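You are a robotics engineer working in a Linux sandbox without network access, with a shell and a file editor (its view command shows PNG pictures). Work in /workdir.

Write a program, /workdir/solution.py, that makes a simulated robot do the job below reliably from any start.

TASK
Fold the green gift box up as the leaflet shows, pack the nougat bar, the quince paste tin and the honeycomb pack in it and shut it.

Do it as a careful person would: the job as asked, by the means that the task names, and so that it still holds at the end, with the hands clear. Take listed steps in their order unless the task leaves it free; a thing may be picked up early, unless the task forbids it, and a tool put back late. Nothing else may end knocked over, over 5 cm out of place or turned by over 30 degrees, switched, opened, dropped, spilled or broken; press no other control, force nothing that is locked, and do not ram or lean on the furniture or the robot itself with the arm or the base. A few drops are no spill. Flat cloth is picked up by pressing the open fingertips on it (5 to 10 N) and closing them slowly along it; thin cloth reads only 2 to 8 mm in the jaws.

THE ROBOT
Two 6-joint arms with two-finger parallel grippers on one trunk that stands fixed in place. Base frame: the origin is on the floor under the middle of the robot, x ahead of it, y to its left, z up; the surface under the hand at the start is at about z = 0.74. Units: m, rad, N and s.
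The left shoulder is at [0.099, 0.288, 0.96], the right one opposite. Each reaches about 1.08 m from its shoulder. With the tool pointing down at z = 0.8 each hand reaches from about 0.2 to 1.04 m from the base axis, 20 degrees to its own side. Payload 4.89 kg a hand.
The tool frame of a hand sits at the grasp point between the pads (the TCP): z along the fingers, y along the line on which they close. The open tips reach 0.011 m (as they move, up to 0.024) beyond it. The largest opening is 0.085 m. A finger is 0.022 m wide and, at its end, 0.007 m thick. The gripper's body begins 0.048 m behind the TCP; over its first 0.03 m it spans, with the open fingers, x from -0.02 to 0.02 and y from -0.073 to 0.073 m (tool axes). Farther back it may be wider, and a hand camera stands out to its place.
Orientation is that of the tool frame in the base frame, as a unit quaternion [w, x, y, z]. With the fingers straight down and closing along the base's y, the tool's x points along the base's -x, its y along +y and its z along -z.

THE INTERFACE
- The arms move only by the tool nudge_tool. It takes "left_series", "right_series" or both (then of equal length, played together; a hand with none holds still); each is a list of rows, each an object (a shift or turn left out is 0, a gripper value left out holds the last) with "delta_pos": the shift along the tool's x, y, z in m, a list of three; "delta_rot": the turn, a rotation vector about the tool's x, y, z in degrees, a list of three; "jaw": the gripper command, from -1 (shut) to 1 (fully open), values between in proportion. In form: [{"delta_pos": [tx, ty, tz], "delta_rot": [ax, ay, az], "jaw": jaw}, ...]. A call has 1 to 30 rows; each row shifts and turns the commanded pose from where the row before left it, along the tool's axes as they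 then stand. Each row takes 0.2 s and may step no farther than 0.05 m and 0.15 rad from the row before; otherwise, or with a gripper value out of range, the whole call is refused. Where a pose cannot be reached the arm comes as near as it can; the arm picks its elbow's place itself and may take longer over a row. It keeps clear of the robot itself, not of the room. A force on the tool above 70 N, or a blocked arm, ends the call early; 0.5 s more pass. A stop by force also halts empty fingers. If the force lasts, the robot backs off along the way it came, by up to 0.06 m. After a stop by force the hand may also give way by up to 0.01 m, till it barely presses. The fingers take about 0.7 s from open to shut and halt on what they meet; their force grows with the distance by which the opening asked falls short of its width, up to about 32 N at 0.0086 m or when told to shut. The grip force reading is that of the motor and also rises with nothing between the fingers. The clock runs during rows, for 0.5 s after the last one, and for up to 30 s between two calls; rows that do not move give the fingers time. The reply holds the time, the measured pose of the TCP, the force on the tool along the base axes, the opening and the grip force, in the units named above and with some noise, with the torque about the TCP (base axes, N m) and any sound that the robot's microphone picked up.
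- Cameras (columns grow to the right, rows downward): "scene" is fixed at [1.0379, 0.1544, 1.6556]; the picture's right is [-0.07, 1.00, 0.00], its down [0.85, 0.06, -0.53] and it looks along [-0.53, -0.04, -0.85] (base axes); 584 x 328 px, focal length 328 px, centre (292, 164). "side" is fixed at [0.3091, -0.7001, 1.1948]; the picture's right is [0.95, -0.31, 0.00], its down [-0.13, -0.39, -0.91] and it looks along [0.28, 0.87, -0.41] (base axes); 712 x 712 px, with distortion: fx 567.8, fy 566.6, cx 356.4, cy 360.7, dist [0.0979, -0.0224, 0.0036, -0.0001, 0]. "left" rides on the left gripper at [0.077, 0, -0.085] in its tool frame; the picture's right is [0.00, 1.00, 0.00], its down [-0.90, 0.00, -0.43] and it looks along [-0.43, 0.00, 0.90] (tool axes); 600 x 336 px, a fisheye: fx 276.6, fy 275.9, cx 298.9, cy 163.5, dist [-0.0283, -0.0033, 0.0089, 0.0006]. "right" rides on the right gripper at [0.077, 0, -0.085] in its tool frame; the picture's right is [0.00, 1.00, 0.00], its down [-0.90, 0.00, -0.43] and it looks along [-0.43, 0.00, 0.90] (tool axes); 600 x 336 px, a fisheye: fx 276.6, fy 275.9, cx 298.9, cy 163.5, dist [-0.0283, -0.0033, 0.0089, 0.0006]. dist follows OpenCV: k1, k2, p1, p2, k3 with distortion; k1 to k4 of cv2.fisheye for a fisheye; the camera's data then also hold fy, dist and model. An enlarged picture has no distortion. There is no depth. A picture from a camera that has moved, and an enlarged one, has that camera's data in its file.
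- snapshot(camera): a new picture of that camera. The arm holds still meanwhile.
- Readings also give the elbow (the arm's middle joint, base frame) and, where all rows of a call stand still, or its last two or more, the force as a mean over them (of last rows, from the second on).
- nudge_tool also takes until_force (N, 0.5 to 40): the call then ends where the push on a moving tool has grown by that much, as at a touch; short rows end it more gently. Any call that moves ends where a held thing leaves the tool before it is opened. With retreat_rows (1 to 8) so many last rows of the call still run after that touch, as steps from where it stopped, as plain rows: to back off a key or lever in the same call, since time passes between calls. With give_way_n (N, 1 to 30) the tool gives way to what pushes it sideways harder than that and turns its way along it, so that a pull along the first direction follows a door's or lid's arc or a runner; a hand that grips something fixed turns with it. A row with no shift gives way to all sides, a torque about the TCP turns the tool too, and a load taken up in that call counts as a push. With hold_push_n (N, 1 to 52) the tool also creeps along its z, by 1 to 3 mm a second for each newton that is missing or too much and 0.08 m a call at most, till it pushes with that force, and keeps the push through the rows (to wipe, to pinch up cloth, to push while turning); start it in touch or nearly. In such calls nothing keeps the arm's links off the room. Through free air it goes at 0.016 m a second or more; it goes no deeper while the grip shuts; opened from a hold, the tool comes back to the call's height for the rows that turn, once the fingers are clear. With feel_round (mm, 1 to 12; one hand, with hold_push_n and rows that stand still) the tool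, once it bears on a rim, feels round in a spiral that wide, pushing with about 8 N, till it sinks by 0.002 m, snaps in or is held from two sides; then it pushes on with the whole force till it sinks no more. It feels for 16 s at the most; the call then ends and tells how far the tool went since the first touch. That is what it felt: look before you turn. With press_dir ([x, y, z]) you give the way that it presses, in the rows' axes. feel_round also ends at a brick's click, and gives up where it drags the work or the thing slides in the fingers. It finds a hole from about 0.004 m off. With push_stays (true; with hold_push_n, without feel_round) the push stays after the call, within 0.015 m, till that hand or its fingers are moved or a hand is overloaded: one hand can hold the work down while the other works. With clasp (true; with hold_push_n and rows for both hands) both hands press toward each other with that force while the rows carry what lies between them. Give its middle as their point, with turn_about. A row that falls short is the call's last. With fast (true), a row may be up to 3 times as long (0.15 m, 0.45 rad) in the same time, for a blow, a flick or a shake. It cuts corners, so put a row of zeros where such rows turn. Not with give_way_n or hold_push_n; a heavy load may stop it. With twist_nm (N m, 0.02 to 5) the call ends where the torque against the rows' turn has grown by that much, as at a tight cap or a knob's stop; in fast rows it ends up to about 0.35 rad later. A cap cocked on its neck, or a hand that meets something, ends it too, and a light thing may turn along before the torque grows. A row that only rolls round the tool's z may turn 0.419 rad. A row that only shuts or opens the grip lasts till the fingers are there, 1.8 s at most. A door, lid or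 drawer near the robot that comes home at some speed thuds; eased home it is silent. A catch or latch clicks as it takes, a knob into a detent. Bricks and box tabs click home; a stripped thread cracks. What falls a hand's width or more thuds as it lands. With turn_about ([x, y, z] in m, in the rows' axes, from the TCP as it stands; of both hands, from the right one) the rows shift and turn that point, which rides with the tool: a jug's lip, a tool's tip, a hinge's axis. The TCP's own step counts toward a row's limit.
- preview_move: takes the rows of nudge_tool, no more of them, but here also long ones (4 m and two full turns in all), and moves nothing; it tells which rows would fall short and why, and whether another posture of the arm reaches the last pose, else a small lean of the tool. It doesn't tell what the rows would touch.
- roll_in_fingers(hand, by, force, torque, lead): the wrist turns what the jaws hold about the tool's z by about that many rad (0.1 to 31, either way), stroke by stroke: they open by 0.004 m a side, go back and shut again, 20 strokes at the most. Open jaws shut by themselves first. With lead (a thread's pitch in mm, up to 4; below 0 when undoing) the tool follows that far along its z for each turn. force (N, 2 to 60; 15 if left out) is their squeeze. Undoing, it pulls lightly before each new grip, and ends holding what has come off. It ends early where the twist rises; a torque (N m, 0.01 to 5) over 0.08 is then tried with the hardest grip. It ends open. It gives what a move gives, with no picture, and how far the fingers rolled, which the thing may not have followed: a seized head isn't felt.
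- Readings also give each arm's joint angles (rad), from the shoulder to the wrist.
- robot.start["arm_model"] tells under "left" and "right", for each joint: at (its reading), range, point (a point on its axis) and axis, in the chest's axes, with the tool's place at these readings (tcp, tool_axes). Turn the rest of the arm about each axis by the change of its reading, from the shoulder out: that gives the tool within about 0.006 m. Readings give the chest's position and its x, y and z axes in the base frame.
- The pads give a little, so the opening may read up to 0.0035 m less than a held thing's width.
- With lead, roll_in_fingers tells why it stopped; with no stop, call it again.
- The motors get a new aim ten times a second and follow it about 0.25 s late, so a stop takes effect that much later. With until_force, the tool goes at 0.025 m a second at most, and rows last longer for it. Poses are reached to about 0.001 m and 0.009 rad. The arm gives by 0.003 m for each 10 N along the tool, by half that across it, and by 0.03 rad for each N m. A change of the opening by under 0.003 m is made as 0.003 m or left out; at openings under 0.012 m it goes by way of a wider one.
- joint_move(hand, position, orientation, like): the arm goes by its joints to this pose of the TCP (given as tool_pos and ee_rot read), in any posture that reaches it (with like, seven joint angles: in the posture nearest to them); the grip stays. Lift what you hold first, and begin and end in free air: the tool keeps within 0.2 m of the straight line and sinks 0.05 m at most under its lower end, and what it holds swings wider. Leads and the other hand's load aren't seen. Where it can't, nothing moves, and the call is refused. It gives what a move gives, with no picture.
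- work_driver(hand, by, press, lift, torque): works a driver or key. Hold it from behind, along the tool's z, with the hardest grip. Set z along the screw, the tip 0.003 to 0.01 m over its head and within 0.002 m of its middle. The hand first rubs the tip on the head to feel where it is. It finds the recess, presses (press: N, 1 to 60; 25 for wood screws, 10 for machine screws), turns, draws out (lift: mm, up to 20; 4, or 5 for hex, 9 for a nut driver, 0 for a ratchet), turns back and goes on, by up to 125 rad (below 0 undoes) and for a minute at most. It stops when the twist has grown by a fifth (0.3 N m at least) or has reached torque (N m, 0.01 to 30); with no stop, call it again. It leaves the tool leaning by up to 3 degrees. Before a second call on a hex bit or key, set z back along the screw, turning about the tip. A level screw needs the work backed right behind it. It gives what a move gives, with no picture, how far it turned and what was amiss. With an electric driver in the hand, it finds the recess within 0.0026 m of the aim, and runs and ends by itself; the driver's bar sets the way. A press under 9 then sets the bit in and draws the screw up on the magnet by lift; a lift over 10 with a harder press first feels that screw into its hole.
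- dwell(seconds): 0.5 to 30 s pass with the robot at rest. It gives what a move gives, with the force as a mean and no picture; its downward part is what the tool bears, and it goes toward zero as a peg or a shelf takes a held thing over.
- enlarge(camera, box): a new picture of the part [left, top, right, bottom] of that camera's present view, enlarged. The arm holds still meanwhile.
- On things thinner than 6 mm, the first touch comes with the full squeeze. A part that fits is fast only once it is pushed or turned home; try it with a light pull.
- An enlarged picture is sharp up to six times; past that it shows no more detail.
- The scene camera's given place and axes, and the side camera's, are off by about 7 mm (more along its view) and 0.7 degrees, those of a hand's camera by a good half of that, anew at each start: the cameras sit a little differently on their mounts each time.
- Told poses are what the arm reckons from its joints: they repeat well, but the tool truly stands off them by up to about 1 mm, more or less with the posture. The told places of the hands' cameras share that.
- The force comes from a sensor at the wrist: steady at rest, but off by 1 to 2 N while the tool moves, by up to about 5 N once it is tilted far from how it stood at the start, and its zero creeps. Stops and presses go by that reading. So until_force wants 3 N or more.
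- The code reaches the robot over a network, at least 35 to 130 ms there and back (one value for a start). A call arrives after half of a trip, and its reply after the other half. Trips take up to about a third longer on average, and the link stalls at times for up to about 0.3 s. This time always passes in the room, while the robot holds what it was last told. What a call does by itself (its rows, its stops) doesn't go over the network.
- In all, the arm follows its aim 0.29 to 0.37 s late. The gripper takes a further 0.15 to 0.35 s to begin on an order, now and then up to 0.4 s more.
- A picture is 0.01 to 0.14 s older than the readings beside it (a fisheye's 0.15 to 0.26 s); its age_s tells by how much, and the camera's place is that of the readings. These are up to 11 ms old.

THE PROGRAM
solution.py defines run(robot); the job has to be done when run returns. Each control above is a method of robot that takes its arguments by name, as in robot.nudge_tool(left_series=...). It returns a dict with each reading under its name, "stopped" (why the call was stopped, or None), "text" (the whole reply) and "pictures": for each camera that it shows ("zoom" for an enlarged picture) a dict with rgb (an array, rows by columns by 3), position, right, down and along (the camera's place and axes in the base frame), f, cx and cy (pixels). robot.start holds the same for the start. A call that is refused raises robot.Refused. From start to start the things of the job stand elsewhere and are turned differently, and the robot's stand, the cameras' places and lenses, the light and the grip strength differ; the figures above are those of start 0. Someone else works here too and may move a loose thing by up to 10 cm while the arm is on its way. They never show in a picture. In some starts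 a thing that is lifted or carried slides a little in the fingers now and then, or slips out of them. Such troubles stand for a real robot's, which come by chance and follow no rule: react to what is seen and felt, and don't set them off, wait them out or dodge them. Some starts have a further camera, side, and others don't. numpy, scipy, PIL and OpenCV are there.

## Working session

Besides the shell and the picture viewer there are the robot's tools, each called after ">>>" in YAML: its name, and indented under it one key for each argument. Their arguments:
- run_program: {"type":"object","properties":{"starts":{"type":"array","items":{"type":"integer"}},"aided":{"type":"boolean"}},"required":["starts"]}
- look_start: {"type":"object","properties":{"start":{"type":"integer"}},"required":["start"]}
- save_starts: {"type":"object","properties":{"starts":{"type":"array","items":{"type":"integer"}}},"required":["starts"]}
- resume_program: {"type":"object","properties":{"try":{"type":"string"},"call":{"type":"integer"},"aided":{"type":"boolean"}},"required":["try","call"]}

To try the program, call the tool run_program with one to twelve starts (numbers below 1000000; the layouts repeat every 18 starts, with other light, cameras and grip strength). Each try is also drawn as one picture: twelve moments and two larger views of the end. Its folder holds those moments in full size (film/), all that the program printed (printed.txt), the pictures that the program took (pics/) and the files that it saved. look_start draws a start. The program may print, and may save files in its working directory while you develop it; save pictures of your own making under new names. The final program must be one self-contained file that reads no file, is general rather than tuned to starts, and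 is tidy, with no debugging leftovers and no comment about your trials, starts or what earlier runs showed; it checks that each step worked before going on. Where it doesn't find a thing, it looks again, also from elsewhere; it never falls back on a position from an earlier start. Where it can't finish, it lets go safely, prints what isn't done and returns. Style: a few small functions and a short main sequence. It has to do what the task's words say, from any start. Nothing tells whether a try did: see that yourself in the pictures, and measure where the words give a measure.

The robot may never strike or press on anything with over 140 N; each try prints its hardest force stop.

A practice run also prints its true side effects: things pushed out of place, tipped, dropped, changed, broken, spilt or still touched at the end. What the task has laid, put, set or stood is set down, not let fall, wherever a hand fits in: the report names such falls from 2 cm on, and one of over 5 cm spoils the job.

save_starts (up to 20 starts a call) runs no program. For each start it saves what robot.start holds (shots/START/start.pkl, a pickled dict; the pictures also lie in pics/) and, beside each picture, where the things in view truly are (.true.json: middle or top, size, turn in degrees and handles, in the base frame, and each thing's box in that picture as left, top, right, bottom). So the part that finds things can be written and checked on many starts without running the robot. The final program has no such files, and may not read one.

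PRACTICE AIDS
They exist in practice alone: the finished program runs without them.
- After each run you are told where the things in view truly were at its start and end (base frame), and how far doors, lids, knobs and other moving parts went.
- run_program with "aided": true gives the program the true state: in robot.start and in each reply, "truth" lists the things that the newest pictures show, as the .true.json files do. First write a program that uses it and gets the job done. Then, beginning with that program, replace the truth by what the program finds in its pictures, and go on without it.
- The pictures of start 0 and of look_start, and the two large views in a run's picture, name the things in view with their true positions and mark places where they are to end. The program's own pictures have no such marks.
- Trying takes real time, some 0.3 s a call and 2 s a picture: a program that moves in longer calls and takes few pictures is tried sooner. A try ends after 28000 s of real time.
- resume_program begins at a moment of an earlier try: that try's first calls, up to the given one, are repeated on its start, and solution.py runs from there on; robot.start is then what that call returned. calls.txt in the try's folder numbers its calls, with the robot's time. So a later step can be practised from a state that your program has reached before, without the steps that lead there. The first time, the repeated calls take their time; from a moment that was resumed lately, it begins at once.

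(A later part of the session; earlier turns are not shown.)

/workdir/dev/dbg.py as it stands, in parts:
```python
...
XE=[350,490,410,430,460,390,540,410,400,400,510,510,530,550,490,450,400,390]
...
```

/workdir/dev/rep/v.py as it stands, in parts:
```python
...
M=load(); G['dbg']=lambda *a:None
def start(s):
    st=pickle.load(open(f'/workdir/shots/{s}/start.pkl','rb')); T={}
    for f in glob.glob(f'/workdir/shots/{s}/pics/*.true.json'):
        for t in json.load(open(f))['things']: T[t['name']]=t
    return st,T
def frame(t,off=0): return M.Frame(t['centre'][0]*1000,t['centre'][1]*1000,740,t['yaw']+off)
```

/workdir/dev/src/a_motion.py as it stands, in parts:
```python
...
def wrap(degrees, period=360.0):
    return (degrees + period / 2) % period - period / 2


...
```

```bash
cd /workdir; cat dev/sim.py; cat dev/rep/h.py dev/rep/t4.py dev/rep/f.sh dev/rep/v.py dev/rep/v2.py
```

```text
"""Local replica: floating compliant 2F-85 grippers + creased blank."""
import mujoco, numpy as np, pickle, json, cv2, copy
from scipy.spatial.transform import Rotation as Rot
TZ=0.74
def q2R(q): return Rot.from_quat([q[1],q[2],q[3],q[0]]).as_matrix()
def R2q(R): x,y,z,w=Rot.from_matrix(R).as_quat(); return np.array([w,x,y,z])
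def S(*v): return ' '.join('%.6g'%x for x in np.ravel(v))
def mm(*v): return S(np.ravel(v)/1000)
def rect(x0,x1,y0,y1): return [(x0,y0),(x1,y0),(x1,y1),(x0,y1)]
def panels():
    P=[('box',None,None,None,rect(-66.5,66.5,-108.3,108.3),0)]
    P.append(('front wall','box',(-66.5,0),(0,1,0),rect(-130.5,-66.5,-105,105),210))
    P.append(('back wall','box',(66.5,0),(0,-1,0),rect(66.5,131.5,-105,105),210))
    P.append(('lid','back wall',(131.5,0),(0,-1,0),rect(131.5,261.3,-97.4,97.4),195))
    arc=[(297.5+22*np.sin(a),70+22*np.cos(a)) for a in np.linspace(0,np.pi/2,4)]
    P.append(('tuck flap','lid',(261.3,0),(0,-1,0),[(261.3,92)]+arc+[(x,-y) for x,y in arc[::-1]]+[(261.3,-92)],184))
    for n,s in(('left',1),('right',-1)):
        f=lambda L,sx=1:[(sx*x,s*y) for x,y in L]
        ear=[(69.95,105),(130,105),(126,141),(113,166.5),(72,166.5),(69.95,163.5)]
        P.append((n+' front ear','front wall',(-100,s*105),(s,0,0),f(ear,-1),61))
        P.append((n+' back ear','back wall',(100,s*105),(s,0,0),f(ear),61))
        P.append((n+' outer wall','box',(0,s*108.3),(s,0,0),f(rect(-68,68,108.3,173.3)),136))
        P.append((n+' wall top',n+' outer wall',(0,s*173.3),(s,0,0),f(rect(-64,64,173.3,180.1)),142))
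        P.append((n+' inner wall',n+' wall top',(0,s*180.1),(s,0,0),f([(-64,180.1),(64,180.1),(61,243.0),(-61,243.0)]),128))
        P.append((n+' lid wing','lid',(195,s*97.4),(s,0,0),f([(134,97.4),(136,108),(143,120),(160,137),(200,152.5),(235,152.5),(255,97.4)]),121))
    return P
PAN=panels()
GOODS={'nougat bar':((150,52,18),'.7 .1 .12',0.15),'quince paste tin':((95,55,18),'.85 .7 .15',0.11),'honeycomb pack':((85,55,18),'.9 .9 .88',0.09)}
def box_xml(c,yaw,mu):
    meshes=[]
    def body(name):
        n,par,piv,ax,poly,L=[p for p in PAN if p[0]==name][0]; poly=np.array(poly,float)
        o=np.array(piv if piv else (0,0),float)
        pp=[p for p in PAN if p[0]==par]; po=np.array(pp[0][2] if pp and pp[0][2] else (0,0),float)
        area=abs(np.sum(poly[:,0]*np.roll(poly[:,1],1)-poly[:,1]*np.roll(poly[:,0],1)))/2e6
        if par is None: x=f'<body name="{n}" pos="{S(c[0],c[1],TZ+.0015)}" euler="0 0 {np.radians(yaw)}"><freejoint name="box"/>'
        else: x=f'<body name="{n}" pos="{mm(*(o-po),0)}"><joint name="{n}" axis="{S(ax)}" damping="{0.003*L/100}" armature="2e-5" stiffness="1" frictionloss="{0.021*L/210}" solimpfriction=".995 .999 .001" solreffriction=".004 1" range="-1.6 {2.85 if n[-4:]=="wall" and "inner" not in n else 2.7}"/>'
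        q=poly-o; col={'box':'.25 .55 .35'}.get(n,'.45 .75 .4' if 'ear' in n or 'wing' in n or 'tuck' in n else '.2 .6 .55' if 'inner' in n else '.3 .62 .4')
        a=f'name="{n}" class="card" rgba="{col} 1" mass="{area*0.48}" friction="{mu}"'
        if len(q)==4 and 'inner' not in n: x+=f'<geom {a} type="box" pos="{mm(*q.mean(0),0)}" size="{mm(*np.ptp(q,axis=0)/2,1.5)}"/>'
        else:
            meshes.append(f'<mesh name="{n}" vertex="{mm([[*v,z] for v in q for z in(-1.5,1.5)])}"/>'); x+=f'<geom {a} type="mesh" mesh="{n}"/>'
        return x+''.join(body(p[0]) for p in PAN if p[1]==n)+'</body>'
    return body('box'),''.join(meshes)
def bar(name,a,b,hx,ht):
    a,b=np.array(a,float),np.array(b,float); d=b-a
    return f'<geom name="{name}" class="grip" type="box" pos="{mm(0,*(a+b)/2)}" size="{mm(hx,ht,np.linalg.norm(d)/2)}" euler="{-np.arctan2(d[0],d[1])} 0 0"/>'
def grip_xml(h):
    def finger(s,q):
        n=f'{h}_{s}'
        return f'''<body quat="{q}" gravcomp="1"><body name="{n}_driver" pos="0 .0306 .0549" gravcomp="1"><joint name="{n}_d" axis="1 0 0" range="0 .9" armature=".005" damping=".1" solimplimit=".95 .99 .001" solreflimit=".005 1"/>{bar(n+'_driver',(0,0),(34,-6),9,7)}
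<body name="{n}_coupler" pos="0 .0315 -.0061" gravcomp="1"><joint name="{n}_c" axis="1 0 0" range="-1.57 0" armature=".001" solimplimit=".95 .99 .001" solreflimit=".005 1"/>{bar(n+'_coupler',(0,-3),(6.5,53),9,5.5)}</body></body>
<body name="{n}_spring" pos="0 .0132 .0609" gravcomp="1"><joint name="{n}_s" axis="1 0 0" range="-.2967 .9" armature=".001" stiffness=".05" springref="2.62" damping=".00125"/>{bar(n+'_link',(-3,-3),(40,47.5),19.5,6)}
<body name="{n}_follower" pos="0 .055 .0375" gravcomp="1"><joint name="{n}_f" axis="1 0 0" pos="0 -.018 .0065" range="-.8727 .8727" armature=".001"/>{bar(n+'_knuckle',(4,-3),(-21,9),13.5,6)}
<geom name="{n}_bracket" class="grip" type="mesh" mesh="bracket"/>
<geom name="{n}_pad" class="grip" type="box" size=".0108 .0035 .01875" pos="0 -.022 .03227" rgba=".1 .1 .1 1"/></body></body></body>'''
    b=-0.1393
    return f'''<body name="{h}_car" gravcomp="1"><freejoint name="{h}_car"/><inertial pos="0 0 0" mass="1e5" diaginertia="1e4 1e4 1e4"/>
<body name="{h}_tool" gravcomp="1"><inertial pos="0 0 0" mass="2" diaginertia=".02 .02 .02"/>
<joint name="{h}_x" type="slide" axis="1 0 0" stiffness="5500" damping="150"/><joint type="slide" axis="0 1 0" stiffness="5500" damping="150"/><joint type="slide" axis="0 0 1" stiffness="2700" damping="110"/>
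<joint axis="1 0 0" stiffness="33" damping="1.5"/><joint axis="0 1 0" stiffness="33" damping="1.5"/><joint axis="0 0 1" stiffness="33" damping="1.5"/>
<body gravcomp="1"><geom name="{h}_body" class="grip" type="cylinder" size=".0375 .022" pos="0 0 -.122"/><geom name="{h}_palm" class="grip" type="box" size=".030 .037 .018" pos="0 0 -.082"/>
<geom name="{h}_wrist" class="grip" type="cylinder" size=".042 .075" pos="0 0 -.22" rgba=".6 .62 .66 1"/>
<geom name="{h}_cam" class="grip" type="box" size=".017 .019 .016" pos=".083 0 -.098" euler="0 -.445 0" rgba=".3 .3 .45 1"/><geom name="{h}_stalk" class="grip" type="capsule" size=".008" fromto=".08 0 -.105 .035 0 -.14"/>
<geom name="{h}_back" class="grip" type="box" size=".012 .016 .02" pos="-.051 0 -.095"/></body>
<body pos="0 0 {b}" gravcomp="1">{finger('p','1 0 0 0')}{finger('m','0 0 0 1')}</body></body></body>'''
def build(lay,mu):
    bx,meshes=box_xml(lay['c'],lay['yaw'],mu)
    pad=[[x,y,z] for x in(-10.8,10.8) for y,z in((-25.5,13.5),(-18.5,13.5),(-18.5,48),(-20.3,51),(-25.5,51))]
    br=[[x,y,z] for x in(-7.5,7.5) for y,z in((-19,45),(-14.5,40),(-12.5,14),(-8,6),(-22,6))]
    g=''.join(f'<body name="{n}" pos="{S(*lay["goods"][n][:2],TZ+.009)}" euler="0 0 {np.radians(lay["goods"][n][2])}"><freejoint/><geom name="{n}" class="card" type="box" size="{mm(np.array(s)/2)}" rgba="{c} 1" mass="{m}" friction=".35"/></body>' for n,(s,c,m) in GOODS.items())
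    eq=''.join(f'<connect anchor="0 0 0" body1="{h}_{s}_follower" body2="{h}_{s}_coupler" solimp=".95 .99 .001" solref=".005 1"/>' for h in('left','right') for s in'pm')
    eq+=''.join(f'<joint joint1="{h}_p_d" joint2="{h}_m_d" solimp=".95 .99 .001" solref=".005 1"/>' for h in('left','right'))
    eq+=''.join(f'<connect name="lock_{h}" site1="{h}_tab" site2="{h}_slot" active="false" solref=".01 1" solimp=".99 .999 .001"/>' for h in('left','right'))
    for h,s in(('left',1),('right',-1)):
        bx=bx.replace(f'<geom name="{h} inner wall"',f'<site name="{h}_tab" pos="{mm(0,s*63.4,0)}"/><geom name="{h} inner wall"').replace('<geom name="box"',f'<site name="{h}_slot" pos="{mm(0,s*101.5,1.6)}"/><geom name="box"')
    xe=lay['xe']
    return f'''<mujoco><compiler angle="radian" autolimits="true"/><option timestep=".001" integrator="implicitfast" cone="elliptic" impratio="10"/>
<default><geom solref=".004 1" solimp=".97 .997 .0005"/><default class="card"><geom contype="1" conaffinity="7"/></default><default class="grip"><geom friction=".5" mass=".02" rgba=".25 .25 .27 1" contype="2" conaffinity="5"/></default></default>
<asset>{meshes}<mesh name="pad" vertex="{mm(pad)}"/><mesh name="bracket" vertex="{mm(br)}"/></asset>
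<worldbody><geom name="table" type="box" pos="{xe+.4} 0 {TZ-.015}" size=".4 .7 .015" rgba=".6 .45 .3 1" friction=".35" contype="4" conaffinity="3"/><geom name="floor" type="plane" size="3 3 1" rgba=".75 .75 .75 1" contype="4" conaffinity="3"/>
<geom name="leaflet" type="box" pos="{lay.get("leaf",xe+.6)} 0 {TZ+.125}" size=".003 .22 .135" euler="0 .3 0" rgba=".9 .9 .95 1" contype="4" conaffinity="3"/>
<geom name="stand" type="box" pos=".06 0 .77" size=".11 .55 .03" rgba=".2 .2 .25 1" contype="4" conaffinity="3"/>
{bx}{g}{grip_xml('left').replace('class="grip"','class="grip" contype="10" conaffinity="21"')}{grip_xml('right').replace('class="grip"','class="grip" contype="18" conaffinity="13"')}</worldbody>
<contact><pair geom1="left_p_pad" geom2="left_m_pad" solref=".004 1" solimp=".99 .999 .0005"/><pair geom1="right_p_pad" geom2="right_m_pad" solref=".004 1" solimp=".99 .999 .0005"/></contact><equality>{eq}</equality><actuator>{''.join(f'<position name="{h}_{s}" joint="{h}_{s}_d" kp="20" kv="1" forcerange="-1.5 1.5"/>' for h in('left','right') for s in 'pm')}</actuator></mujoco>'''
XE=[.35,.49,.41,.43,.46,.39,.54,.41,.40,.40,.51,.51,.53,.55,.49,.45,.40,.39]
def layout(s):
    T={}
    import glob
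    for f in glob.glob(f'/workdir/shots/{s}/pics/*.true.json'):
        for t in json.load(open(f))['things']: T[t['name']]=t
    c=T['green gift box']['centre']
    return dict(c=c[:2],yaw=(T['green gift box']['yaw']+270)%360-180,leaf=max(XE[s]+.6,c[0]+.42),xe=XE[s],goods={n:(*T[n]['centre'][:2],T[n]['yaw']) for n in GOODS},start=s)
class Arm:
    def __init__(s,m):
        k=[0,1,3,4,5,6]; s.q0=np.array(m['at'])[k]; s.rng=np.array(m['range'])[k]; s.pt=np.array(m['point'])[k]+[0,0,.96]; s.ax=np.array(m['axis'])[k]
        s.ax/=np.linalg.norm(s.ax,axis=1)[:,None]; s.tcp=np.array(m['tcp'])+[0,0,.96]; s.R0=Rot.from_matrix(np.array(m['tool_axes']).T).as_matrix(); s.q=s.q0.copy()
    def fk(s,q):
        R=np.eye(3); t=np.zeros(3); pts=[]; axs=[]
        for p,a,d in zip(s.pt,s.ax,q-s.q0):
            pts.append(R@p+t); axs.append(R@a); Q=cv2.Rodrigues(a*d)[0]; t=R@(p-Q@p)+t; R=R@Q
        return R@s.tcp+t,R@s.R0,np.array(pts),np.array(axs)
    def ik(s,p,R,q=None):
        q=(s.q if q is None else q).copy()
        for i in range(25):
            P,Q,pts,axs=s.fk(q); e=np.r_[p-P,cv2.Rodrigues(R@Q.T)[0].ravel()*.3]
            if np.abs(e).max()<2e-4: break
            J=np.vstack([np.cross(axs,P-pts).T,axs.T*.3]); dq=J.T@np.linalg.solve(J@J.T+1e-4*np.eye(6),e)
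            q=np.clip(q+dq*min(1,.3/np.abs(dq).max()),s.rng[:,0],s.rng[:,1])
        return q,np.linalg.norm(e)
    def caps(s,q):
        P,R,p,a=s.fk(q); w3=P-R[:,2]*.242; sh=p[0]+a[1]*((p[1]-p[0])@a[1])*-1
        return [('upper',sh,p[2]+(sh-p[0]),.055),('fore',p[2],p[3],.045),('w1',p[3],p[4],.05),('w2',p[4],w3,.048),('w3',w3+R[:,2]*-.02,P-R[:,2]*.10,.043)]
def segd(a,b,c,d):
    t=np.linspace(0,1,9)[:,None]; A=a+(b-a)*t; u=d-c; k=np.clip((A-c)@u/(u@u),0,1)[:,None]
    return np.linalg.norm(A-c-k*u,axis=1).min()
class Refused(Exception): pass
H=('left','right')
class Robot:
    Refused=Refused
    def __init__(s,lay,mu=.35,scale=1.,back=1.,noise=0.,seed=0):
        s.lay=lay; s.m=m=mujoco.MjModel.from_xml_string(build(lay,mu)); s.d=d=mujoco.MjData(m); s.rng=np.random.default_rng(seed); s.noise=noise
        st=pickle.load(open(f'/workdir/shots/{lay["start"]}/start.pkl','rb')); s.arm={h:Arm(st['arm_model'][h]) for h in H}; s.st={k:st[k] for k in('arm_model','chest position','chest axes')}
        s.cmd={h:(np.array(st[h+'_tool_pos']),q2R(st[h+'_ee_rot'])) for h in H}; s.jaw={h:1. for h in H}; s.drv={h:0. for h in H}
        s.hn=[p[0] for p in PAN[1:]]; s.hj=np.array([m.joint(n).id for n in s.hn]); s.hq=m.jnt_qposadr[s.hj]; s.hL=np.array([p[5] for p in PAN[1:]])/210*scale; s.hmax=np.zeros(len(s.hn)); s.back=back; s.ref=np.zeros(len(s.hn))
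        s.car={h:(m.joint(h+'_car').qposadr[0],m.joint(h+'_car').dofadr[0]) for h in H}; s.tq={h:m.joint(h+'_x').qposadr[0] for h in H}
        s.aim={h:(s.cmd[h][0].copy(),s.cmd[h][1].copy()) for h in H}
        for h in H: a=s.car[h][0]; d.qpos[a:a+7]=np.r_[s.cmd[h][0],R2q(s.cmd[h][1])]
        s.gn=[m.geom(i).name for i in range(m.ngeom)]; s.touch={}; s.warn={}; s.frames=[]; s.film=None; s.trace=None; s.sounds=[]; s.calls=0; s.npic=0; s.lockF=8.; s.jq={}; s.lag=28; s.lockd=.002
        s.crease(); s.advance(.1); s.start=s.reply(); s.start.update(s.st)
    def crease(s):
        th=np.degrees(s.d.qpos[s.hq]); s.hmax=a=np.maximum(s.hmax,th); on=np.clip((a-12)/16,0,1); f=(.39*th+.0005*th*th)*on*s.back
        s.ref=np.maximum(s.ref,f); s.ref+=np.maximum(0,f+.11*th*on-s.ref)*.01/3.6
        T=np.interp(a,[0,14,30,180],[.309,.309,.225,.215])*s.hL; span=np.maximum(a-(.39*a+.0005*a*a)*on*s.back,14*(a<14)+.1)
        k=T/np.radians(span); k=k*np.minimum(1,span/np.maximum(np.abs(th-s.ref),1e-6))
        s.m.jnt_stiffness[s.hj]=k; s.m.qpos_spring[s.hq]=np.radians(s.ref)
        s.d.xfrc_applied[:]=0
        if any(s.d.eq_active[s.m.equality('lock_'+h).id] for h in H):
            for j in s.hj[:2]: s.m.jnt_stiffness[j]=15; s.m.qpos_spring[s.m.jnt_qposadr[j]]=np.radians(88)
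        for h in H:
            e=s.m.equality('lock_'+h).id; v=s.d.site(h+'_tab').xpos-s.d.site(h+'_slot').xpos; n=np.linalg.norm(v)
            if not s.d.eq_active[e] and n<s.lockd and s.d.time>.05: s.d.eq_active[e]=1; s.sounds.append('click')
    def advance(s,T,until=None):
        """aim follows cmd linearly over T"""
        d=s.d; n=max(1,int(round(T/.01))); a0=dict(s.aim)
        vel={h:((s.cmd[h][0]-a0[h][0])/(n*.01),cv2.Rodrigues(a0[h][1].T@s.cmd[h][1])[0].ravel()/(n*.01)) for h in H}
        qs={h:R2q(a0[h][1]) for h in H}; stop=None
        for i in range(n):
            for j,h in enumerate(H):
                a,b=s.car[h]; q=qs[h].copy(); mujoco.mju_quatIntegrate(q,vel[h][1],i*.01)
                d.qpos[a:a+3]=a0[h][0]+vel[h][0]*i*.01; d.qpos[a+3:a+7]=q; d.qvel[b:b+3]=vel[h][0]; d.qvel[b+3:b+6]=vel[h][1]
                Q=s.jq.setdefault(h,[]); Q.append(s.jaw[h]); J=Q[0]; del Q[:-s.lag]
                w=(J+1)/2*.0853; tgt=.86 if J<=-.999 else np.arcsin(.0370/.0575)-np.arcsin((w/2-.00565)/.0575)
                now=d.qpos[s.m.joint(h+'_p_d').qposadr[0]]; s.drv[h]=np.clip(s.drv[h]+np.clip(tgt-s.drv[h],-.0115,.0115),now-.25,now+.25); d.ctrl[2*j:2*j+2]=s.drv[h]
            mujoco.mj_step(s.m,d,10); s.crease()
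            if i%4==0: s.contacts()
            if s.trace: s.trace()
            if s.film and d.time>=s.film[0]: s.film[0]+=s.film[1]; s.shot()
            if i%2==0:
                for h in H:
                    F=s.force(h,vel[h][0])
                    if np.linalg.norm(F)>70: stop='force'
                    if until and np.linalg.norm(vel[h][0])>1e-5 and -(F-until[1][h])@vel[h][0]/np.linalg.norm(vel[h][0])>until[0]: stop='touch'
                if stop: break
        f=(i+1)*.01
        for h in H: s.aim[h]=(a0[h][0]+vel[h][0]*f,a0[h][1]@cv2.Rodrigues(vel[h][1]*f)[0])
        if stop: s.cmd=dict(s.aim); s.contacts()
        return stop
    def force(s,h,v=None):
        d=s.d; F=np.zeros(3); f=np.zeros(6); own=s.m.body(h+'_car').id; root=s.m.body_rootid[s.m.geom_bodyid]
        if d.ncon:
            g=d.contact.geom; r=root[g]==own
            for i in np.nonzero(r[:,0]!=r[:,1])[0]:
                mujoco.mj_contactForce(s.m,d,i,f); w=d.contact.frame[i].reshape(3,3).T@f[:3]; F+=w if r[i,1] else -w
        return F
    def contacts(s):
        d=s.d; f=np.zeros(6); acc={}
        for i,(a,b) in enumerate(d.contact.geom):
            A,B=s.gn[a],s.gn[b]
            if '_' not in A: A,B=B,A
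            if '_' in A or 'leaflet' in(A,B) or (A in GOODS)!=(B in GOODS) and 'table' not in(A,B):
                mujoco.mj_contactForce(s.m,d,i,f)
                k=(A.replace('_p_','_').replace('_m_','_'),B); acc[k]=acc.get(k,0)+f[0]
        for k,v in acc.items():
            if v>.05 and k[0][:5]!=k[1][:5] or v>.05 and '_' not in k[1]: s.touch[k]=max(s.touch.get(k,0),v)
    near={}; nearlim=.008
    def clearance(s):
        m,d=s.m,s.d; G=[i for i,n in enumerate(s.gn) if '_' in n and not n.endswith(('pad','bracket'))]; O=[i for i,n in enumerate(s.gn) if n!='floor']
        D=np.linalg.norm(d.geom_xpos[G][:,None]-d.geom_xpos[O][None],axis=2)-m.geom_rbound[G][:,None]-m.geom_rbound[O][None]
        for i,j in zip(*np.nonzero(D<.02)):
            A,B=s.gn[G[i]],s.gn[O[j]]
            if '_' in B and (A[:5]==B[:5] or A[0]=='r'): continue
            v=mujoco.mj_geomDistance(m,d,G[i],O[j],.02,None)
            if v!=0 and v<s.nearlim*(2 if '_' in B else 1): k=(A.replace('_p_','_').replace('_m_','_'),B); s.near={**s.near,k:min(s.near.get(k,1),v)}
    def check_arms(s):
        s.clearance()
        C={}
        for h in H:
            A=s.arm[h]; A.q,e=A.ik(*s.cmd[h]); C[h]=A.caps(A.q)
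            if e>.002: s.warn['reach '+h]=(round(e,3),s.cmd[h][0].round(3).tolist(),A.q.round(2).tolist())
            if abs(np.sin(A.q[4]))<.25: s.warn['singular '+h]=A.q.round(2).tolist()
            for n,a,b,r in C[h][1:4]:
                for p in(a,b):
                    if p[2]-r<TZ+.02 and p[0]+r>s.lay['xe'] or p[2]-r<.82 and p[0]-r<.18: s.warn[f'low {h} {n}']=p.round(3).tolist()
                    if p[0]+r>s.lay['xe']+.52+(p[2]-r-TZ)*.3 and p[2]-r<TZ+.28 and abs(p[1])-r<.25: s.warn[f'leaflet {h} {n}']=p.round(3).tolist()
            for n,a,b,r in C[h][3:]:
                for n2,a2,b2,r2 in C[h][:1+(n=='w3')]:
                    if segd(a,b,a2,b2)-r-r2<.01: s.warn[f'self {h} {n} {n2}']=A.q.round(2).tolist()
        for n,a,b,r in C['left']:
            for n2,a2,b2,r2 in C['right']:
                g=segd(a,b,a2,b2)-r-r2
                if g<.03: s.warn[f'arms {n}-{n2}']=min(round(g,3),s.warn.get(f'arms {n}-{n2}',1))
    def width(s,h):
        f=lambda k:s.d.body(f'{h}_{k}_follower').xpos+s.d.body(f'{h}_{k}_follower').xmat.reshape(3,3)@[0,-.0255,.032]
        return float((f('p')-f('m'))@s.d.body(h+'_tool').xmat.reshape(3,3)[:,1])
    def angles(s): return dict(zip(s.hn,np.degrees(s.d.qpos[s.hq])))
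    def truth(s):
        T=[]
        for n in['box']+list(GOODS):
            b=s.d.body(n); R=b.xmat.reshape(3,3); yaw=np.degrees(np.arctan2(R[1,0],R[0,0]))
            T.append(dict(name='green gift box' if n=='box' else n,centre=b.xpos.round(4).tolist(),yaw=round(yaw-90*(n=='box'),1),tilt=round(np.degrees(np.arccos(min(1,R[2,2]))),1)))
        return T+[dict(name='green gift box '+n,now=a) for n,a in s.angles().items()]
    def reply(s,stop=None):
        r=dict(t=round(s.d.time,2),stopped=stop,text=' '.join(s.sounds),pictures={},truth=s.truth()); s.sounds=[]; s.calls+=1
        for h in H:
            b=s.d.body(h+'_tool'); F=s.force(h)+s.noise*s.rng.normal(size=3)
            r.update({h+'_tool_pos':b.xpos.round(4).tolist(),h+'_ee_rot':b.xquat.round(4).tolist(),h+'_force':F.round(1).tolist(),h+'_mean force':F.round(2).tolist(),h+'_width':round(s.width(h),4),h+'_joint angles':np.insert(s.arm[h].q,2,0).tolist(),h+'_torque':[0,0,0],h+'_gripper_force':0})
        return r
    def nudge_tool(s,left_series=None,right_series=None,until_force=None,fast=False):
        ser={h:v for h,v in zip(H,(left_series,right_series)) if v}; n={len(v) for v in ser.values()}
        if len(n)!=1 or max(n)>30: raise Refused('rows')
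        for v in ser.values():
            for r in v:
                dr=np.radians(r.get('delta_rot',[0,0,0])); k=3 if fast else 1
                if np.linalg.norm(r.get('delta_pos',[0]))>.05*k or np.linalg.norm(dr)>(.15*k if np.abs(dr[:2]).max()>1e-6 else .419) or abs(r.get('jaw',0))>1: raise Refused(f'row {r}')
        until=(until_force,{h:s.force(h) for h in H}) if until_force else None; stop=None
        for i in range(max(n)):
            T=.2
            for h,v in ser.items():
                r=v[i]; p,R=s.cmd[h]; dp=np.array(r.get('delta_pos',[0,0,0.]),float); dr=np.radians(np.array(r.get('delta_rot',[0,0,0.]),float))
                s.cmd[h]=(p+R@dp,R@cv2.Rodrigues(dr)[0])
                if 'jaw' in r:
                    if not dp.any() and not dr.any() and r['jaw']!=s.jaw[h]: T=max(T,.25+s.lag*.01+abs(r['jaw']-s.jaw[h])*.35)
                    s.jaw[h]=r['jaw']
                if until: T=max(T,np.linalg.norm(dp)/.025)
            s.check_arms(); stop=s.advance(T,until)
            if stop: break
        s.advance(.5); return s.reply(stop)
    def save(s,name,arms,extra=None):
        pickle.dump(dict(qpos=s.d.qpos.copy(),qvel=s.d.qvel.copy(),time=s.d.time,eq=s.d.eq_active.copy(),ctrl=s.d.ctrl.copy(),q={h:s.arm[h].q for h in H},own={k:getattr(s,k) for k in('hmax','ref','cmd','aim','jaw','drv')},aim={h:tuple(p) for h,p in arms.aim.items()},extra=extra),open(f'/tmp/{name}.pkl','wb'))
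    def restore(s,name,arms,Pose):
        o=pickle.load(open(f'/tmp/{name}.pkl','rb')); s.d.qpos[:]=o['qpos']; s.d.qvel[:]=o['qvel']; s.d.time=o['time']; s.d.eq_active[:]=o['eq']; s.d.ctrl[:]=o['ctrl']; s.__dict__.update(o['own'])
        for h in H: s.arm[h].q=o['q'][h]
        s.jq={}; mujoco.mj_forward(s.m,s.d); s.crease(); s.advance(.01); arms.aim={h:Pose(*p) for h,p in o['aim'].items()}; arms.reply=s.reply(); return o['extra']
    def dwell(s,seconds): s.advance(seconds); return s.reply()
    def snapshot(s,camera): s.npic+=1; return s.reply()
    def enlarge(s,camera,box): s.npic+=1; return s.reply()
    def render(s,eye,at,W=320,Hh=240,fov=40):
        eye,at=np.array(eye,float),np.array(at,float); z=at-eye; z/=np.linalg.norm(z); x=np.cross(z,[0,0,1] if abs(z[2])<.999 else[1,0,0]); x/=np.linalg.norm(x); y=np.cross(z,x)
        f=W/2/np.tan(np.radians(fov/2)); u,v=np.meshgrid(np.arange(W)-W/2,np.arange(Hh)-Hh/2); V=(u[...,None]*x+v[...,None]*y)/f+z; V/=np.linalg.norm(V,axis=2)[...,None]
        n=W*Hh; g=np.zeros(n,np.int32); dist=np.zeros(n); N=np.zeros(3*n)
        mujoco.mj_multiRay(s.m,s.d,eye,V.ravel(),None,True,s.m.body('world').id-1,g,dist,N,n,10)
        N=N.reshape(-1,3); c=s.m.geom_rgba[g,:3]*(.62+.38*(N@[-.35,.45,.82]))[:,None]; c[g<0]=1
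        im=(np.clip(c,0,1)*255).astype(np.uint8).reshape(Hh,W,3); G=g.reshape(Hh,W); D=dist.reshape(Hh,W); e=np.zeros((Hh,W),bool)
        e[1:]|=G[1:]!=G[:-1]; e[:,1:]|=G[:,1:]!=G[:,:-1]; im[e]=(im[e]*.55).astype(np.uint8)
        return im[:,:,::-1].copy()
    view=[(-.45,-.5,.42)]
    def shot(s,tag=''):
        c=s.d.body('box').xpos+[0,0,.06]
        for v in s.view:
            im=s.render(c+v[:3],c+(v[3:6] if len(v)>3 else(0,0,0)),fov=v[6] if len(v)>6 else 42); cv2.putText(im,f'{s.d.time:.1f} {tag}',(3,12),0,.42,(0,0,200),1); s.frames.append(im)
    def sheet(s,path='/workdir/pics/rep.png',cols=5):
        F=s.frames+[np.zeros_like(s.frames[0])]*(-len(s.frames)%cols)
        cv2.imwrite(path,np.vstack([np.hstack(F[i:i+cols]) for i in range(0,len(F),cols)]))
    def status(s,tag=''):
        ab=lambda n:''.join(w[0] for w in n.split()).upper() if ' ' in n else n; T=s.truth()[0]
        print(f'[{s.d.time:.0f}s] {tag} |',' '.join(f'{ab(n)}={a:.0f}' for n,a in s.angles().items() if abs(a)>.6),'| box',T['centre'],round(T['yaw']+90,1),T['tilt'],*[f'LOCK{h[0]}' for h in H if s.d.eq_active[s.m.equality('lock_'+h).id]])
        if s.touch: print('     touch:',', '.join(f"{a.replace('left','L').replace('right','R')}~{ab(b) if '_' not in b else b} {v:.1f}" for (a,b),v in s.touch.items()))
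        N={k:v for k,v in s.near.items() if k not in s.touch}; s.near={}
        if N: print('     near:',', '.join(f"{a.replace('left','L').replace('right','R')}~{ab(b) if '_' not in b else b} {v*1000:.0f}" for (a,b),v in N.items()))
        if s.warn: print('     WARN',s.warn)
        s.touch={}; s.warn={}
if __name__=='__main__':
    import time
    t=time.time(); r=Robot(layout(0)); print(time.time()-t)
    for j in(1,0,-.5,-1):
        t=time.time(); o=r.nudge_tool(left_series=[{'jaw':j}]); b=r.d.body('left_p_follower'); tip=b.xpos+b.xmat.reshape(3,3)@[0,-.0255,.051]
        print(j,o['left_width'],o['left_tool_pos'][2]-tip[2],o['t'],time.time()-t)
    t=time.time(); r.view=[(-.45,-.5,.62),(-.3,.35,.25,.15,.35,.28,40)]; r.shot(); print(time.time()-t); r.nudge_tool(left_series=[{'jaw':1}]); r.shot(); r.status(); r.sheet(cols=4)
import sys,glob,pickle,time,numpy as np; sys.path.insert(0,'/workdir/dev')
import sim
np.set_printoptions(precision=1,suppress=True,linewidth=200)
G={}
def load(extra=''):
    for f in sorted(glob.glob('/workdir/dev/src/[a-y]_*.py')): exec(compile(open(f).read(),f,'exec'),G)
    return type('M',(),{k:(staticmethod(v) if callable(v) and not isinstance(v,type) else v) for k,v in G.items() if not k.startswith('__')})
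def world(xe=.45,off=85,y=0.02,yaw=0,start=0,shots=True,view=None,**kw):
    lay=dict(c=(xe+off/1000,y),yaw=yaw,xe=xe,start=start,goods={'nougat bar':(xe+.25,-.5,20),'quince paste tin':(xe+.1,.5,40),'honeycomb pack':(xe+.25,.5,0)})
    r=sim.Robot(lay,**kw)
    if view: r.view=view
    r.quiet=False
    def dbg(tag,*a):
        if r.quiet: return
        r.status(tag)
        if shots: r.shot(tag)
    G['dbg']=dbg
    return r,G['Arms'](r)
def true_box(r):
    t=r.truth()[0]; return G['Frame'](t['centre'][0]*1000,t['centre'][1]*1000,740,t['yaw']+90)
from h import *
xe=float(sys.argv[1]); a,b=map(int,sys.argv[2:4]); V=eval(sys.argv[4]) if len(sys.argv)>4 else [(-.35,-.55,.45,.0,0,.02,40)]
M=load(); r,arms=world(xe=xe,off=94,view=V); B=lambda:true_box(r); L,R=1,-1
S=[lambda:(M.start_back_crease(arms,B()),M.raise_front_wall(arms,B())),
   lambda:M.raise_back_wall(arms,B()),
   lambda:(M.take_over(arms,R,B()),M.fold_ear(arms,B(),L,-1),M.fold_ear(arms,B(),L,1)),
   lambda:(M.take_over(arms,L,B()),M.fold_ear(arms,B(),R,-1),M.fold_ear(arms,B(),R,1)),
   lambda:(M.right_back_wall(arms,B()),side(R)),
   lambda:(M.take_over(arms,R,B()),side(L)),
   lambda:packall(),
   lambda:(M.crease_tuck(arms,B()),M.enter_wings(arms,B())),
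   lambda:M.shut_lid(arms,B())]
def side(s):
    b=M.lift_side_flap(arms,B(),s); print('felt',B().local(b.origin)); M.roll_side_wall(arms,b,s); M.lock_side_wall(arms,b,s)
def packall():
    b=B(); arms.go({L:[b.pose(-40,250,150)],R:[b.pose(-20,-40,130,(0,-20)),b.pose(-40,-250,150)]})
    for k,(n,w,h) in enumerate((('quince paste tin',55,L),('honeycomb pack',55,L),('nougat bar',52,R))):
        t=[t for t in r.truth() if t['name']==n][0]; g=M.Frame(t['centre'][0]*1000,t['centre'][1]*1000,740,t['yaw'])
        arms.go({h:[M.over(g,110,w+20)],**({L:[b.pose(-40,250,150)]} if h==R else {})}); M.pack(arms,h,g,w,B(),k)
if a: r.restore(f'c{xe}_{a}',arms,M.Pose)
if len(sys.argv)>5: r.film=[r.d.time+float(sys.argv[5]),float(sys.argv[6])]
try:
    for k in range(a,b): S[k](); r.save(f'c{xe}_{k+1}',arms)
finally: r.status('end'); r.shot('end'); r.sheet(cols=5)
cut -c1-400 | sed 's/LFE=.*LIW=[0-9]*//; s/RFE=.*RIW=[0-9]*//; s/quince paste tin~box [0-9.]*,*//; s/LOCKl LOCKr//' | grep -v 'touch: *$'
from h import *
import json,cv2
M=load(); G['dbg']=lambda *a:None
def start(s):
    st=pickle.load(open(f'/workdir/shots/{s}/start.pkl','rb')); T={}
    for f in glob.glob(f'/workdir/shots/{s}/pics/*.true.json'):
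        for t in json.load(open(f))['things']: T[t['name']]=t
    return st,T
def frame(t,off=0): return M.Frame(t['centre'][0]*1000,t['centre'][1]*1000,740,t['yaw']+off)
from v import *
acc=[]
for s in range(18):
    st,T=start(s); P=st['pictures']; t0=time.time()
    V={c:M.View(p,{'left':1,'right':-1}.get(c,c)) for c,p in P.items()}; tb=frame(T['green gift box'],90)
    b=M.search_blank([V['scene'],V['left'],V['right']]); t1=time.time()
    m={1:np.zeros(6),-1:np.zeros(6)}; G['dbg']=lambda t,*a:print('  ',t,end=' ')
    f=M.fit_box([V['left'],V['right']],b,M.FLAT_EDGES,m,True); t2=time.time()
    print(s,'coarse',tb.local(b.origin)[:2],M.wrap(b.yaw-tb.yaw),'fine',tb.local(f.origin)[:2],round(M.wrap(f.yaw-tb.yaw),1),'edge',M.find_table_edge([V['left'],V['right']]),sim.XE[s],f'{t1-t0:.1f} {t2-t1:.1f}',m[1],m[-1])
    full=M.edges(M.OUTLINE)
    for c in('left','right'):
        mod,rays=M.match_edges(V[c],f,full,5); acc.append(np.c_[mod[:,0,0],abs(mod[:,0,1]),M.edge_misses((V[c].origin,V[c].axes),f,mod,rays)])
    for g in M.GOODS:
        t=frame(T[g.name]); o=''
        for c in V:
            r=M.find_good(V[c],g); o+=f' {c}:'+('-' if r is None else f'{t.local(r.origin)[:2]} {M.wrap(r.yaw-t.yaw,180):.0f}')
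        print('        ',g.colour,o)
A=np.vstack(acc); print(' '.join(f'({p[0]:.0f},{p[1]:.0f}){np.median(A[(abs(A[:,:2]-p[:2])<.01).all(1),2]):+.1f}' for p in full[:len(full)//2:2,0] if (abs(A[:,:2]-p[:2])<.01).all(1).any()))
```

View /workdir/start0/pics/000_scene.png

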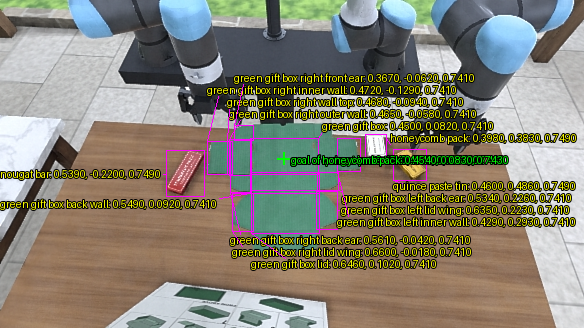

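View /workdir/pics/leaf.png

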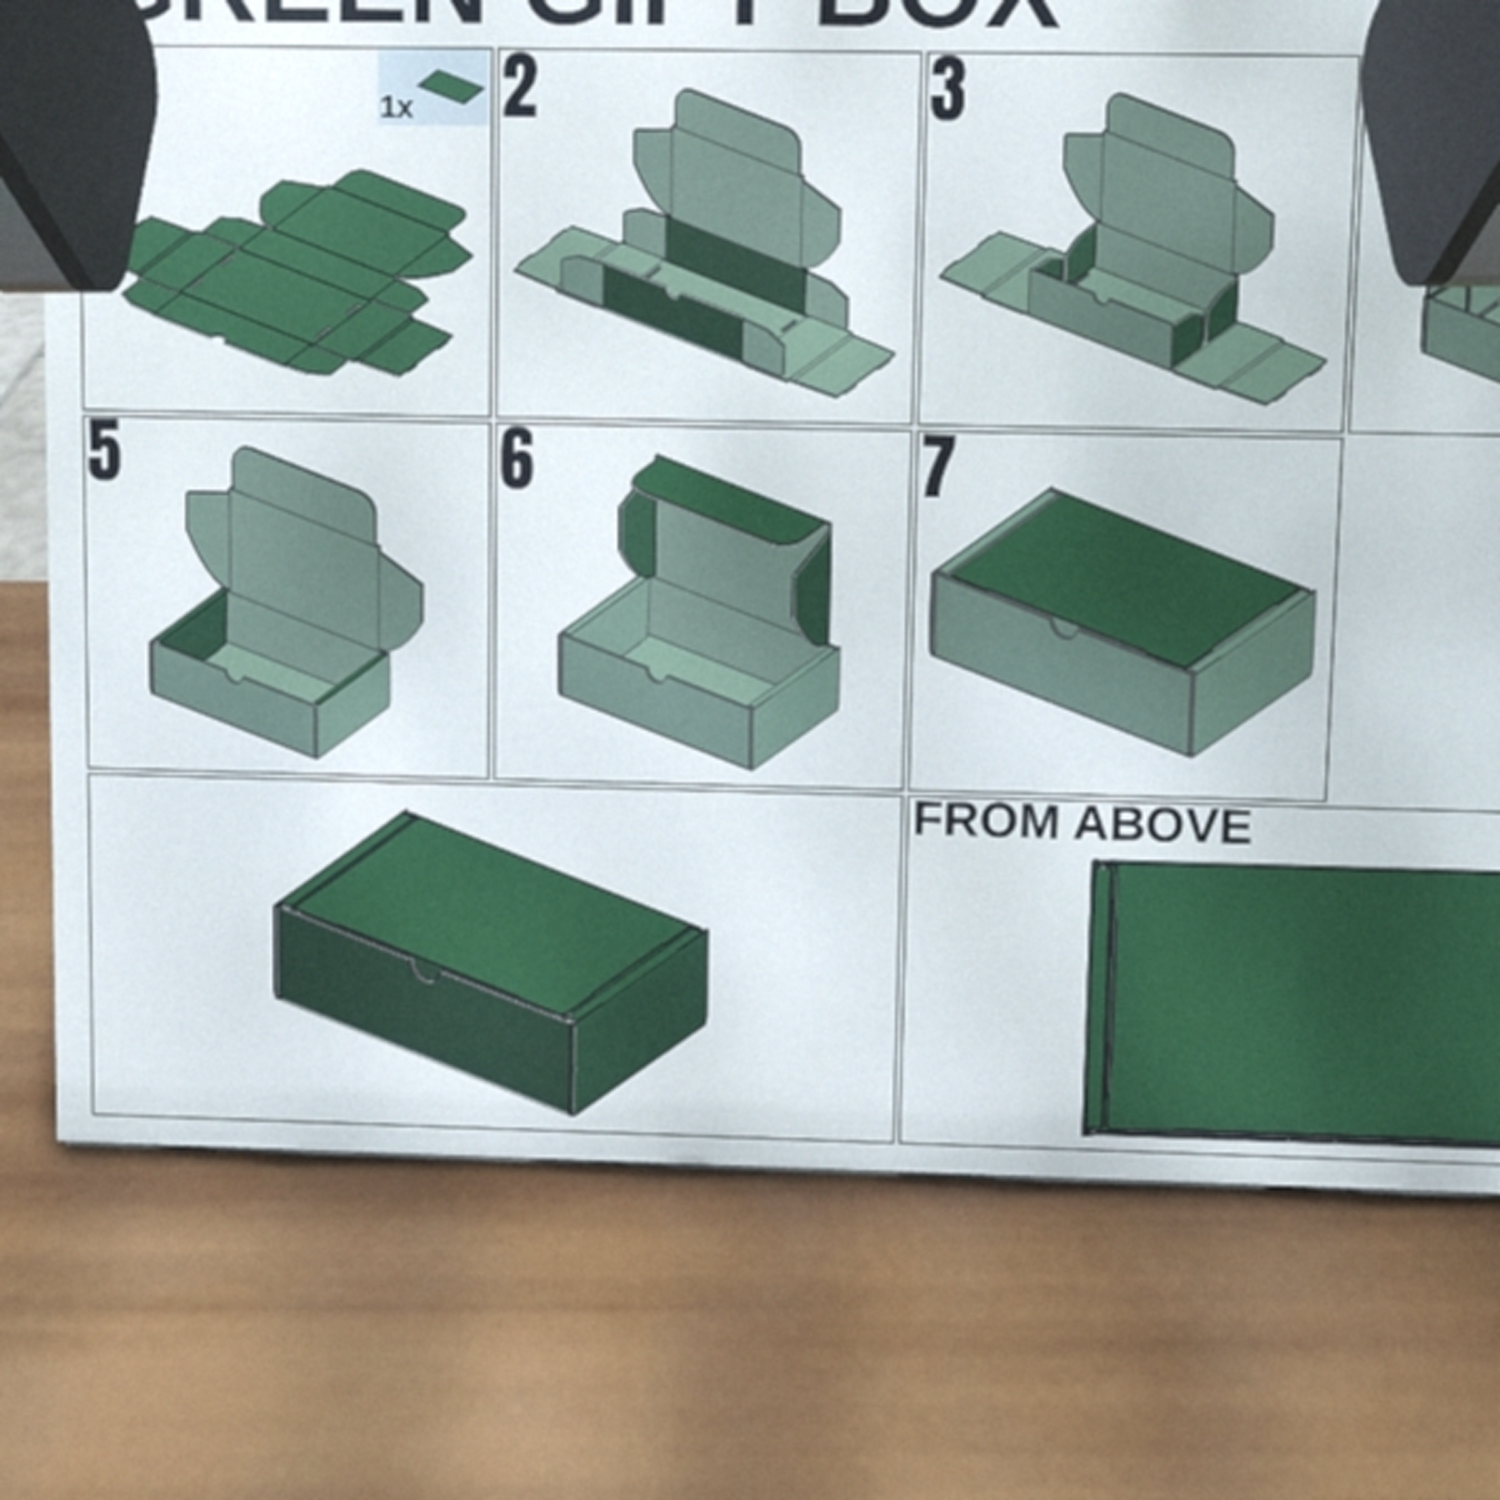

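```bash
cd /workdir/dev/rep; cat > /tmp/l.py <<'E'
from v import *
for s in range(18):
    st,T=start(s); b=frame(T['green gift box'],90)
    print(s,sim.XE[s],b.origin[:2],round(M.wrap(b.yaw)),'|',*[f"{frame(T[g.name]).origin[:2]} {M.wrap(frame(T[g.name]).yaw,180):.0f}" for g in M.GOODS],'| L',np.array(st['left_tool_pos'])*1000,'R',np.array(st['right_tool_pos'])*1000, 'side' in st['pictures'])
print([k for k in T]); print(st['pictures']['left'].keys(), {k:v for k,v in st['pictures']['left'].items() if k!='rgb'})
E
cp /tmp/l.py l.py; python3 l.py; rm l.py; ls /workdir/runs; cat /workdir/dev/last.sh; cat /workdir/dev/sheet.py; ls /workdir/runs/010_start11 /workdir/runs/010_start11/pics; tail -5 /workdir/runs/010_start11/calls.txt | cut -c1-300
```

```text
0 0.35 [450.  82.] 6 | [460. 486.] 34 [398. 383.] 3 [ 539. -220.] -14 | L [ 604.2  439.2 1048.6] R [ 557.1  -53.9 1043.4] True
1 0.49 [672.  16.] -31 | [588. 447.] -24 [692. 326.] -88 [ 802. -479.] 71 | L [ 657.8  361.4 1073. ] R [ 534.5 -169.4 1005. ] True
2 0.41 [668. -49.] -117 | [474. 272.] 16 [668. 401.] -34 [ 569. -426.] -22 | L [ 673.7  277.5 1074.4] R [ 677.5 -305.7 1018.1] True
3 0.43 [648. -67.] -7 | [545. 288.] -62 [744. 230.] -64 [ 653. -518.] 14 | L [ 615.7  285.  1027.8] R [ 723.7 -283.7  989.2] True
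4 0.46 [699. 144.] -69 | [530. 494.] 59 [816. 470.] 39 [ 695. -258.] -22 | L [ 640.9  421.4 1066.1] R [ 655.6 -136.   976.8] True
5 0.39 [571. -29.] -54 | [531. 194.] -77 [659. 296.] 4 [ 657. -437.] 35 | L [560.5 195.2 979.9] R [ 722.  -308.4  986.9] True
6 0.54 [728.   5.] -47 | [648. 363.] -57 [759. 329.] 2 [ 728. -385.] -88 | L [ 514.7  222.6 1070.5] R [ 541.1 -145.6 1009.2] True
7 0.41 [575.  -1.] 31 | [579. 404.] -28 [715. 420.] 21 [ 556. -389.] 51 | L [ 534.8  304.1 1039.1] R [ 543.  -138.  1045.5] True
8 0.4 [611. -52.] -43 | [569. 268.] 40 [759. 262.] -73 [ 612. -483.] -67 | L [637.4 292.2 977.9] R [ 645.3 -279.8 1050.6] True
9 0.4 [625. -91.] 57 | [524. 248.] 29 [581. 414.] -56 [ 717. -463.] -13 | L [ 590.5  288.4 1029.1] R [ 619.1 -324.3 1030.2] True
10 0.51 [683. -92.] 42 | [686. 312.] 74 [705. 448.] 65 [ 636. -356.] -72 | L [ 626.2  311.  1035.1] R [ 539.  -155.9 1022.7] True
11 0.51 [626. -46.] -3 | [624. 261.] 68 [767. 214.] -3 [ 827. -458.] 80 | L [629.7 236.5 977.5] R [ 559.3 -275.  1026.7] True
12 0.53 [732. -90.] 77 | [579. 441.] 21 [693. 351.] -6 [ 753. -340.] 24 | L [ 654.7  359.5 1072.6] R [ 610.5 -263.8 1052.5] True
13 0.55 [743.  37.] -113 | [644. 366.] -72 [797. 449.] -10 [ 826. -435.] -61 | L [ 555.5  310.4 1032.2] R [ 546.4 -127.1 1044. ] True
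14 0.49 [674. 151.] 29 | [643. 565.] -89 [800. 513.] 18 [ 855. -246.] 42 | L [ 553.8  398.6 1058.9] R [ 552.2  -95.5 1067.3] True
15 0.45 [657. -16.] -6 | [556. 386.] -57 [702. 372.] 4 [ 561. -320.] 5 | L [ 593.7  366.4 1079.3] R [ 589.  -164.3 1060.2] True
16 0.4 [595. 123.] -33 | [483. 356.] 10 [626. 388.] -54 [ 544. -252.] 16 | L [ 458.7  376.9 1032.1] R [ 559.5  -39.6 1003.2] True
17 0.39 [573.  44.] -56 | [505. 417.] 30 [766. 370.] 21 [ 584. -340.] -59 | L [ 635.5  477.9 1020.3] R [ 643.6 -207.6 1028.8] True
['green gift box', 'nougat bar', 'green gift box inside', 'quince paste tin', 'honeycomb pack', 'green gift box right lid wing', 'green gift box tuck flap', 'green gift box lid', 'green gift box right back ear', 'green gift box back wall', 'green gift box left lid wing', 'green gift box right outer wall', 'green gift box left back ear', 'green gift box right wall top', 'green gift box left front ear', 'green gift box right inner wall']
dict_keys(['position', 'right', 'down', 'along', 'f', 'cx', 'cy', 'fy', 'dist', 'model', 'age_s', 'rgb']) {'position': array([0.6, 0.5, 1.1]), 'right': array([0., 1., 0.]), 'down': array([ 0.9, -0. ,  0.4]), 'along': array([ 0.4, -0. , -0.9]), 'f': 276.6, 'cx': 298.9, 'cy': 163.5, 'fy': 275.9, 'dist': array([-0., -0.,  0.,  0.]), 'model': 'fisheye', 'age_s': 0.223}
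002_start0
003_start0
004_start0
005_start0
006_start0
007_start0
007_start11
008_start0
008_start1
008_start11
008_start15
008_start3
008_start33
008_start7
009_start0
009_start11
010_start11
010_start2
010_start4
010_start9
011_start11
012_start11
013_start11
#!/bin/bash
d=$(ls -d /workdir/runs/* | tail -1); echo $d; cut -c1-${1:-220} $d/printed.txt
import sys,glob,cv2,numpy as np
# sheet.py [run|-] [pattern] [cols] [width] [from] [to]
a=sys.argv[1:]+[None]*6
d=sorted(glob.glob('/workdir/runs/*'))[-1] if a[0] in(None,'-') else glob.glob(f'/workdir/runs/{a[0]}*')[0]
fs=sorted(glob.glob(d+'/pics/*'+(a[1] or 'zoom')+'*.png'),key=lambda f:int(f.split('/')[-1].split('_')[0]))[int(a[4] or 0):(int(a[5]) if a[5] else None)]
cols=int(a[2] or 3); W=int(a[3] or 500)
ims=[]
for f in fs:
    im=cv2.imread(f); im=cv2.resize(im,(W,int(W*im.shape[0]/im.shape[1])),interpolation=cv2.INTER_AREA); cv2.putText(im,f.split('/')[-1][:-4],(5,18),0,0.6,(0,0,255),2); ims.append(im)
rows=[]
for i in range(0,len(ims),cols):
    r=ims[i:i+cols]; H=max(x.shape[0] for x in r); r=[np.pad(x,((0,H-x.shape[0]),(0,0),(0,0))) for x in r]+[np.zeros((H,W,3),np.uint8)]*(cols-len(r)); rows.append(np.hstack(r))
cv2.imwrite('/workdir/pics/sheet.png',np.vstack(rows)); print(d,len(fs))
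/workdir/runs/010_start11:
calls.txt
film
film.png
pics
printed.txt
solution.py

/workdir/runs/010_start11/pics:
000_left.json
000_left.png
000_right.json
000_right.png
000_scene.json
000_scene.png
000_side.json
000_side.png
058_zoom.json
058_zoom.png
079_zoom.json
079_zoom.png
54 139.8 s nudge_tool
55 146.7 s nudge_tool
56 148.2 s nudge_tool
57 149.3 s nudge_tool
58 149.4 s enlarge
```

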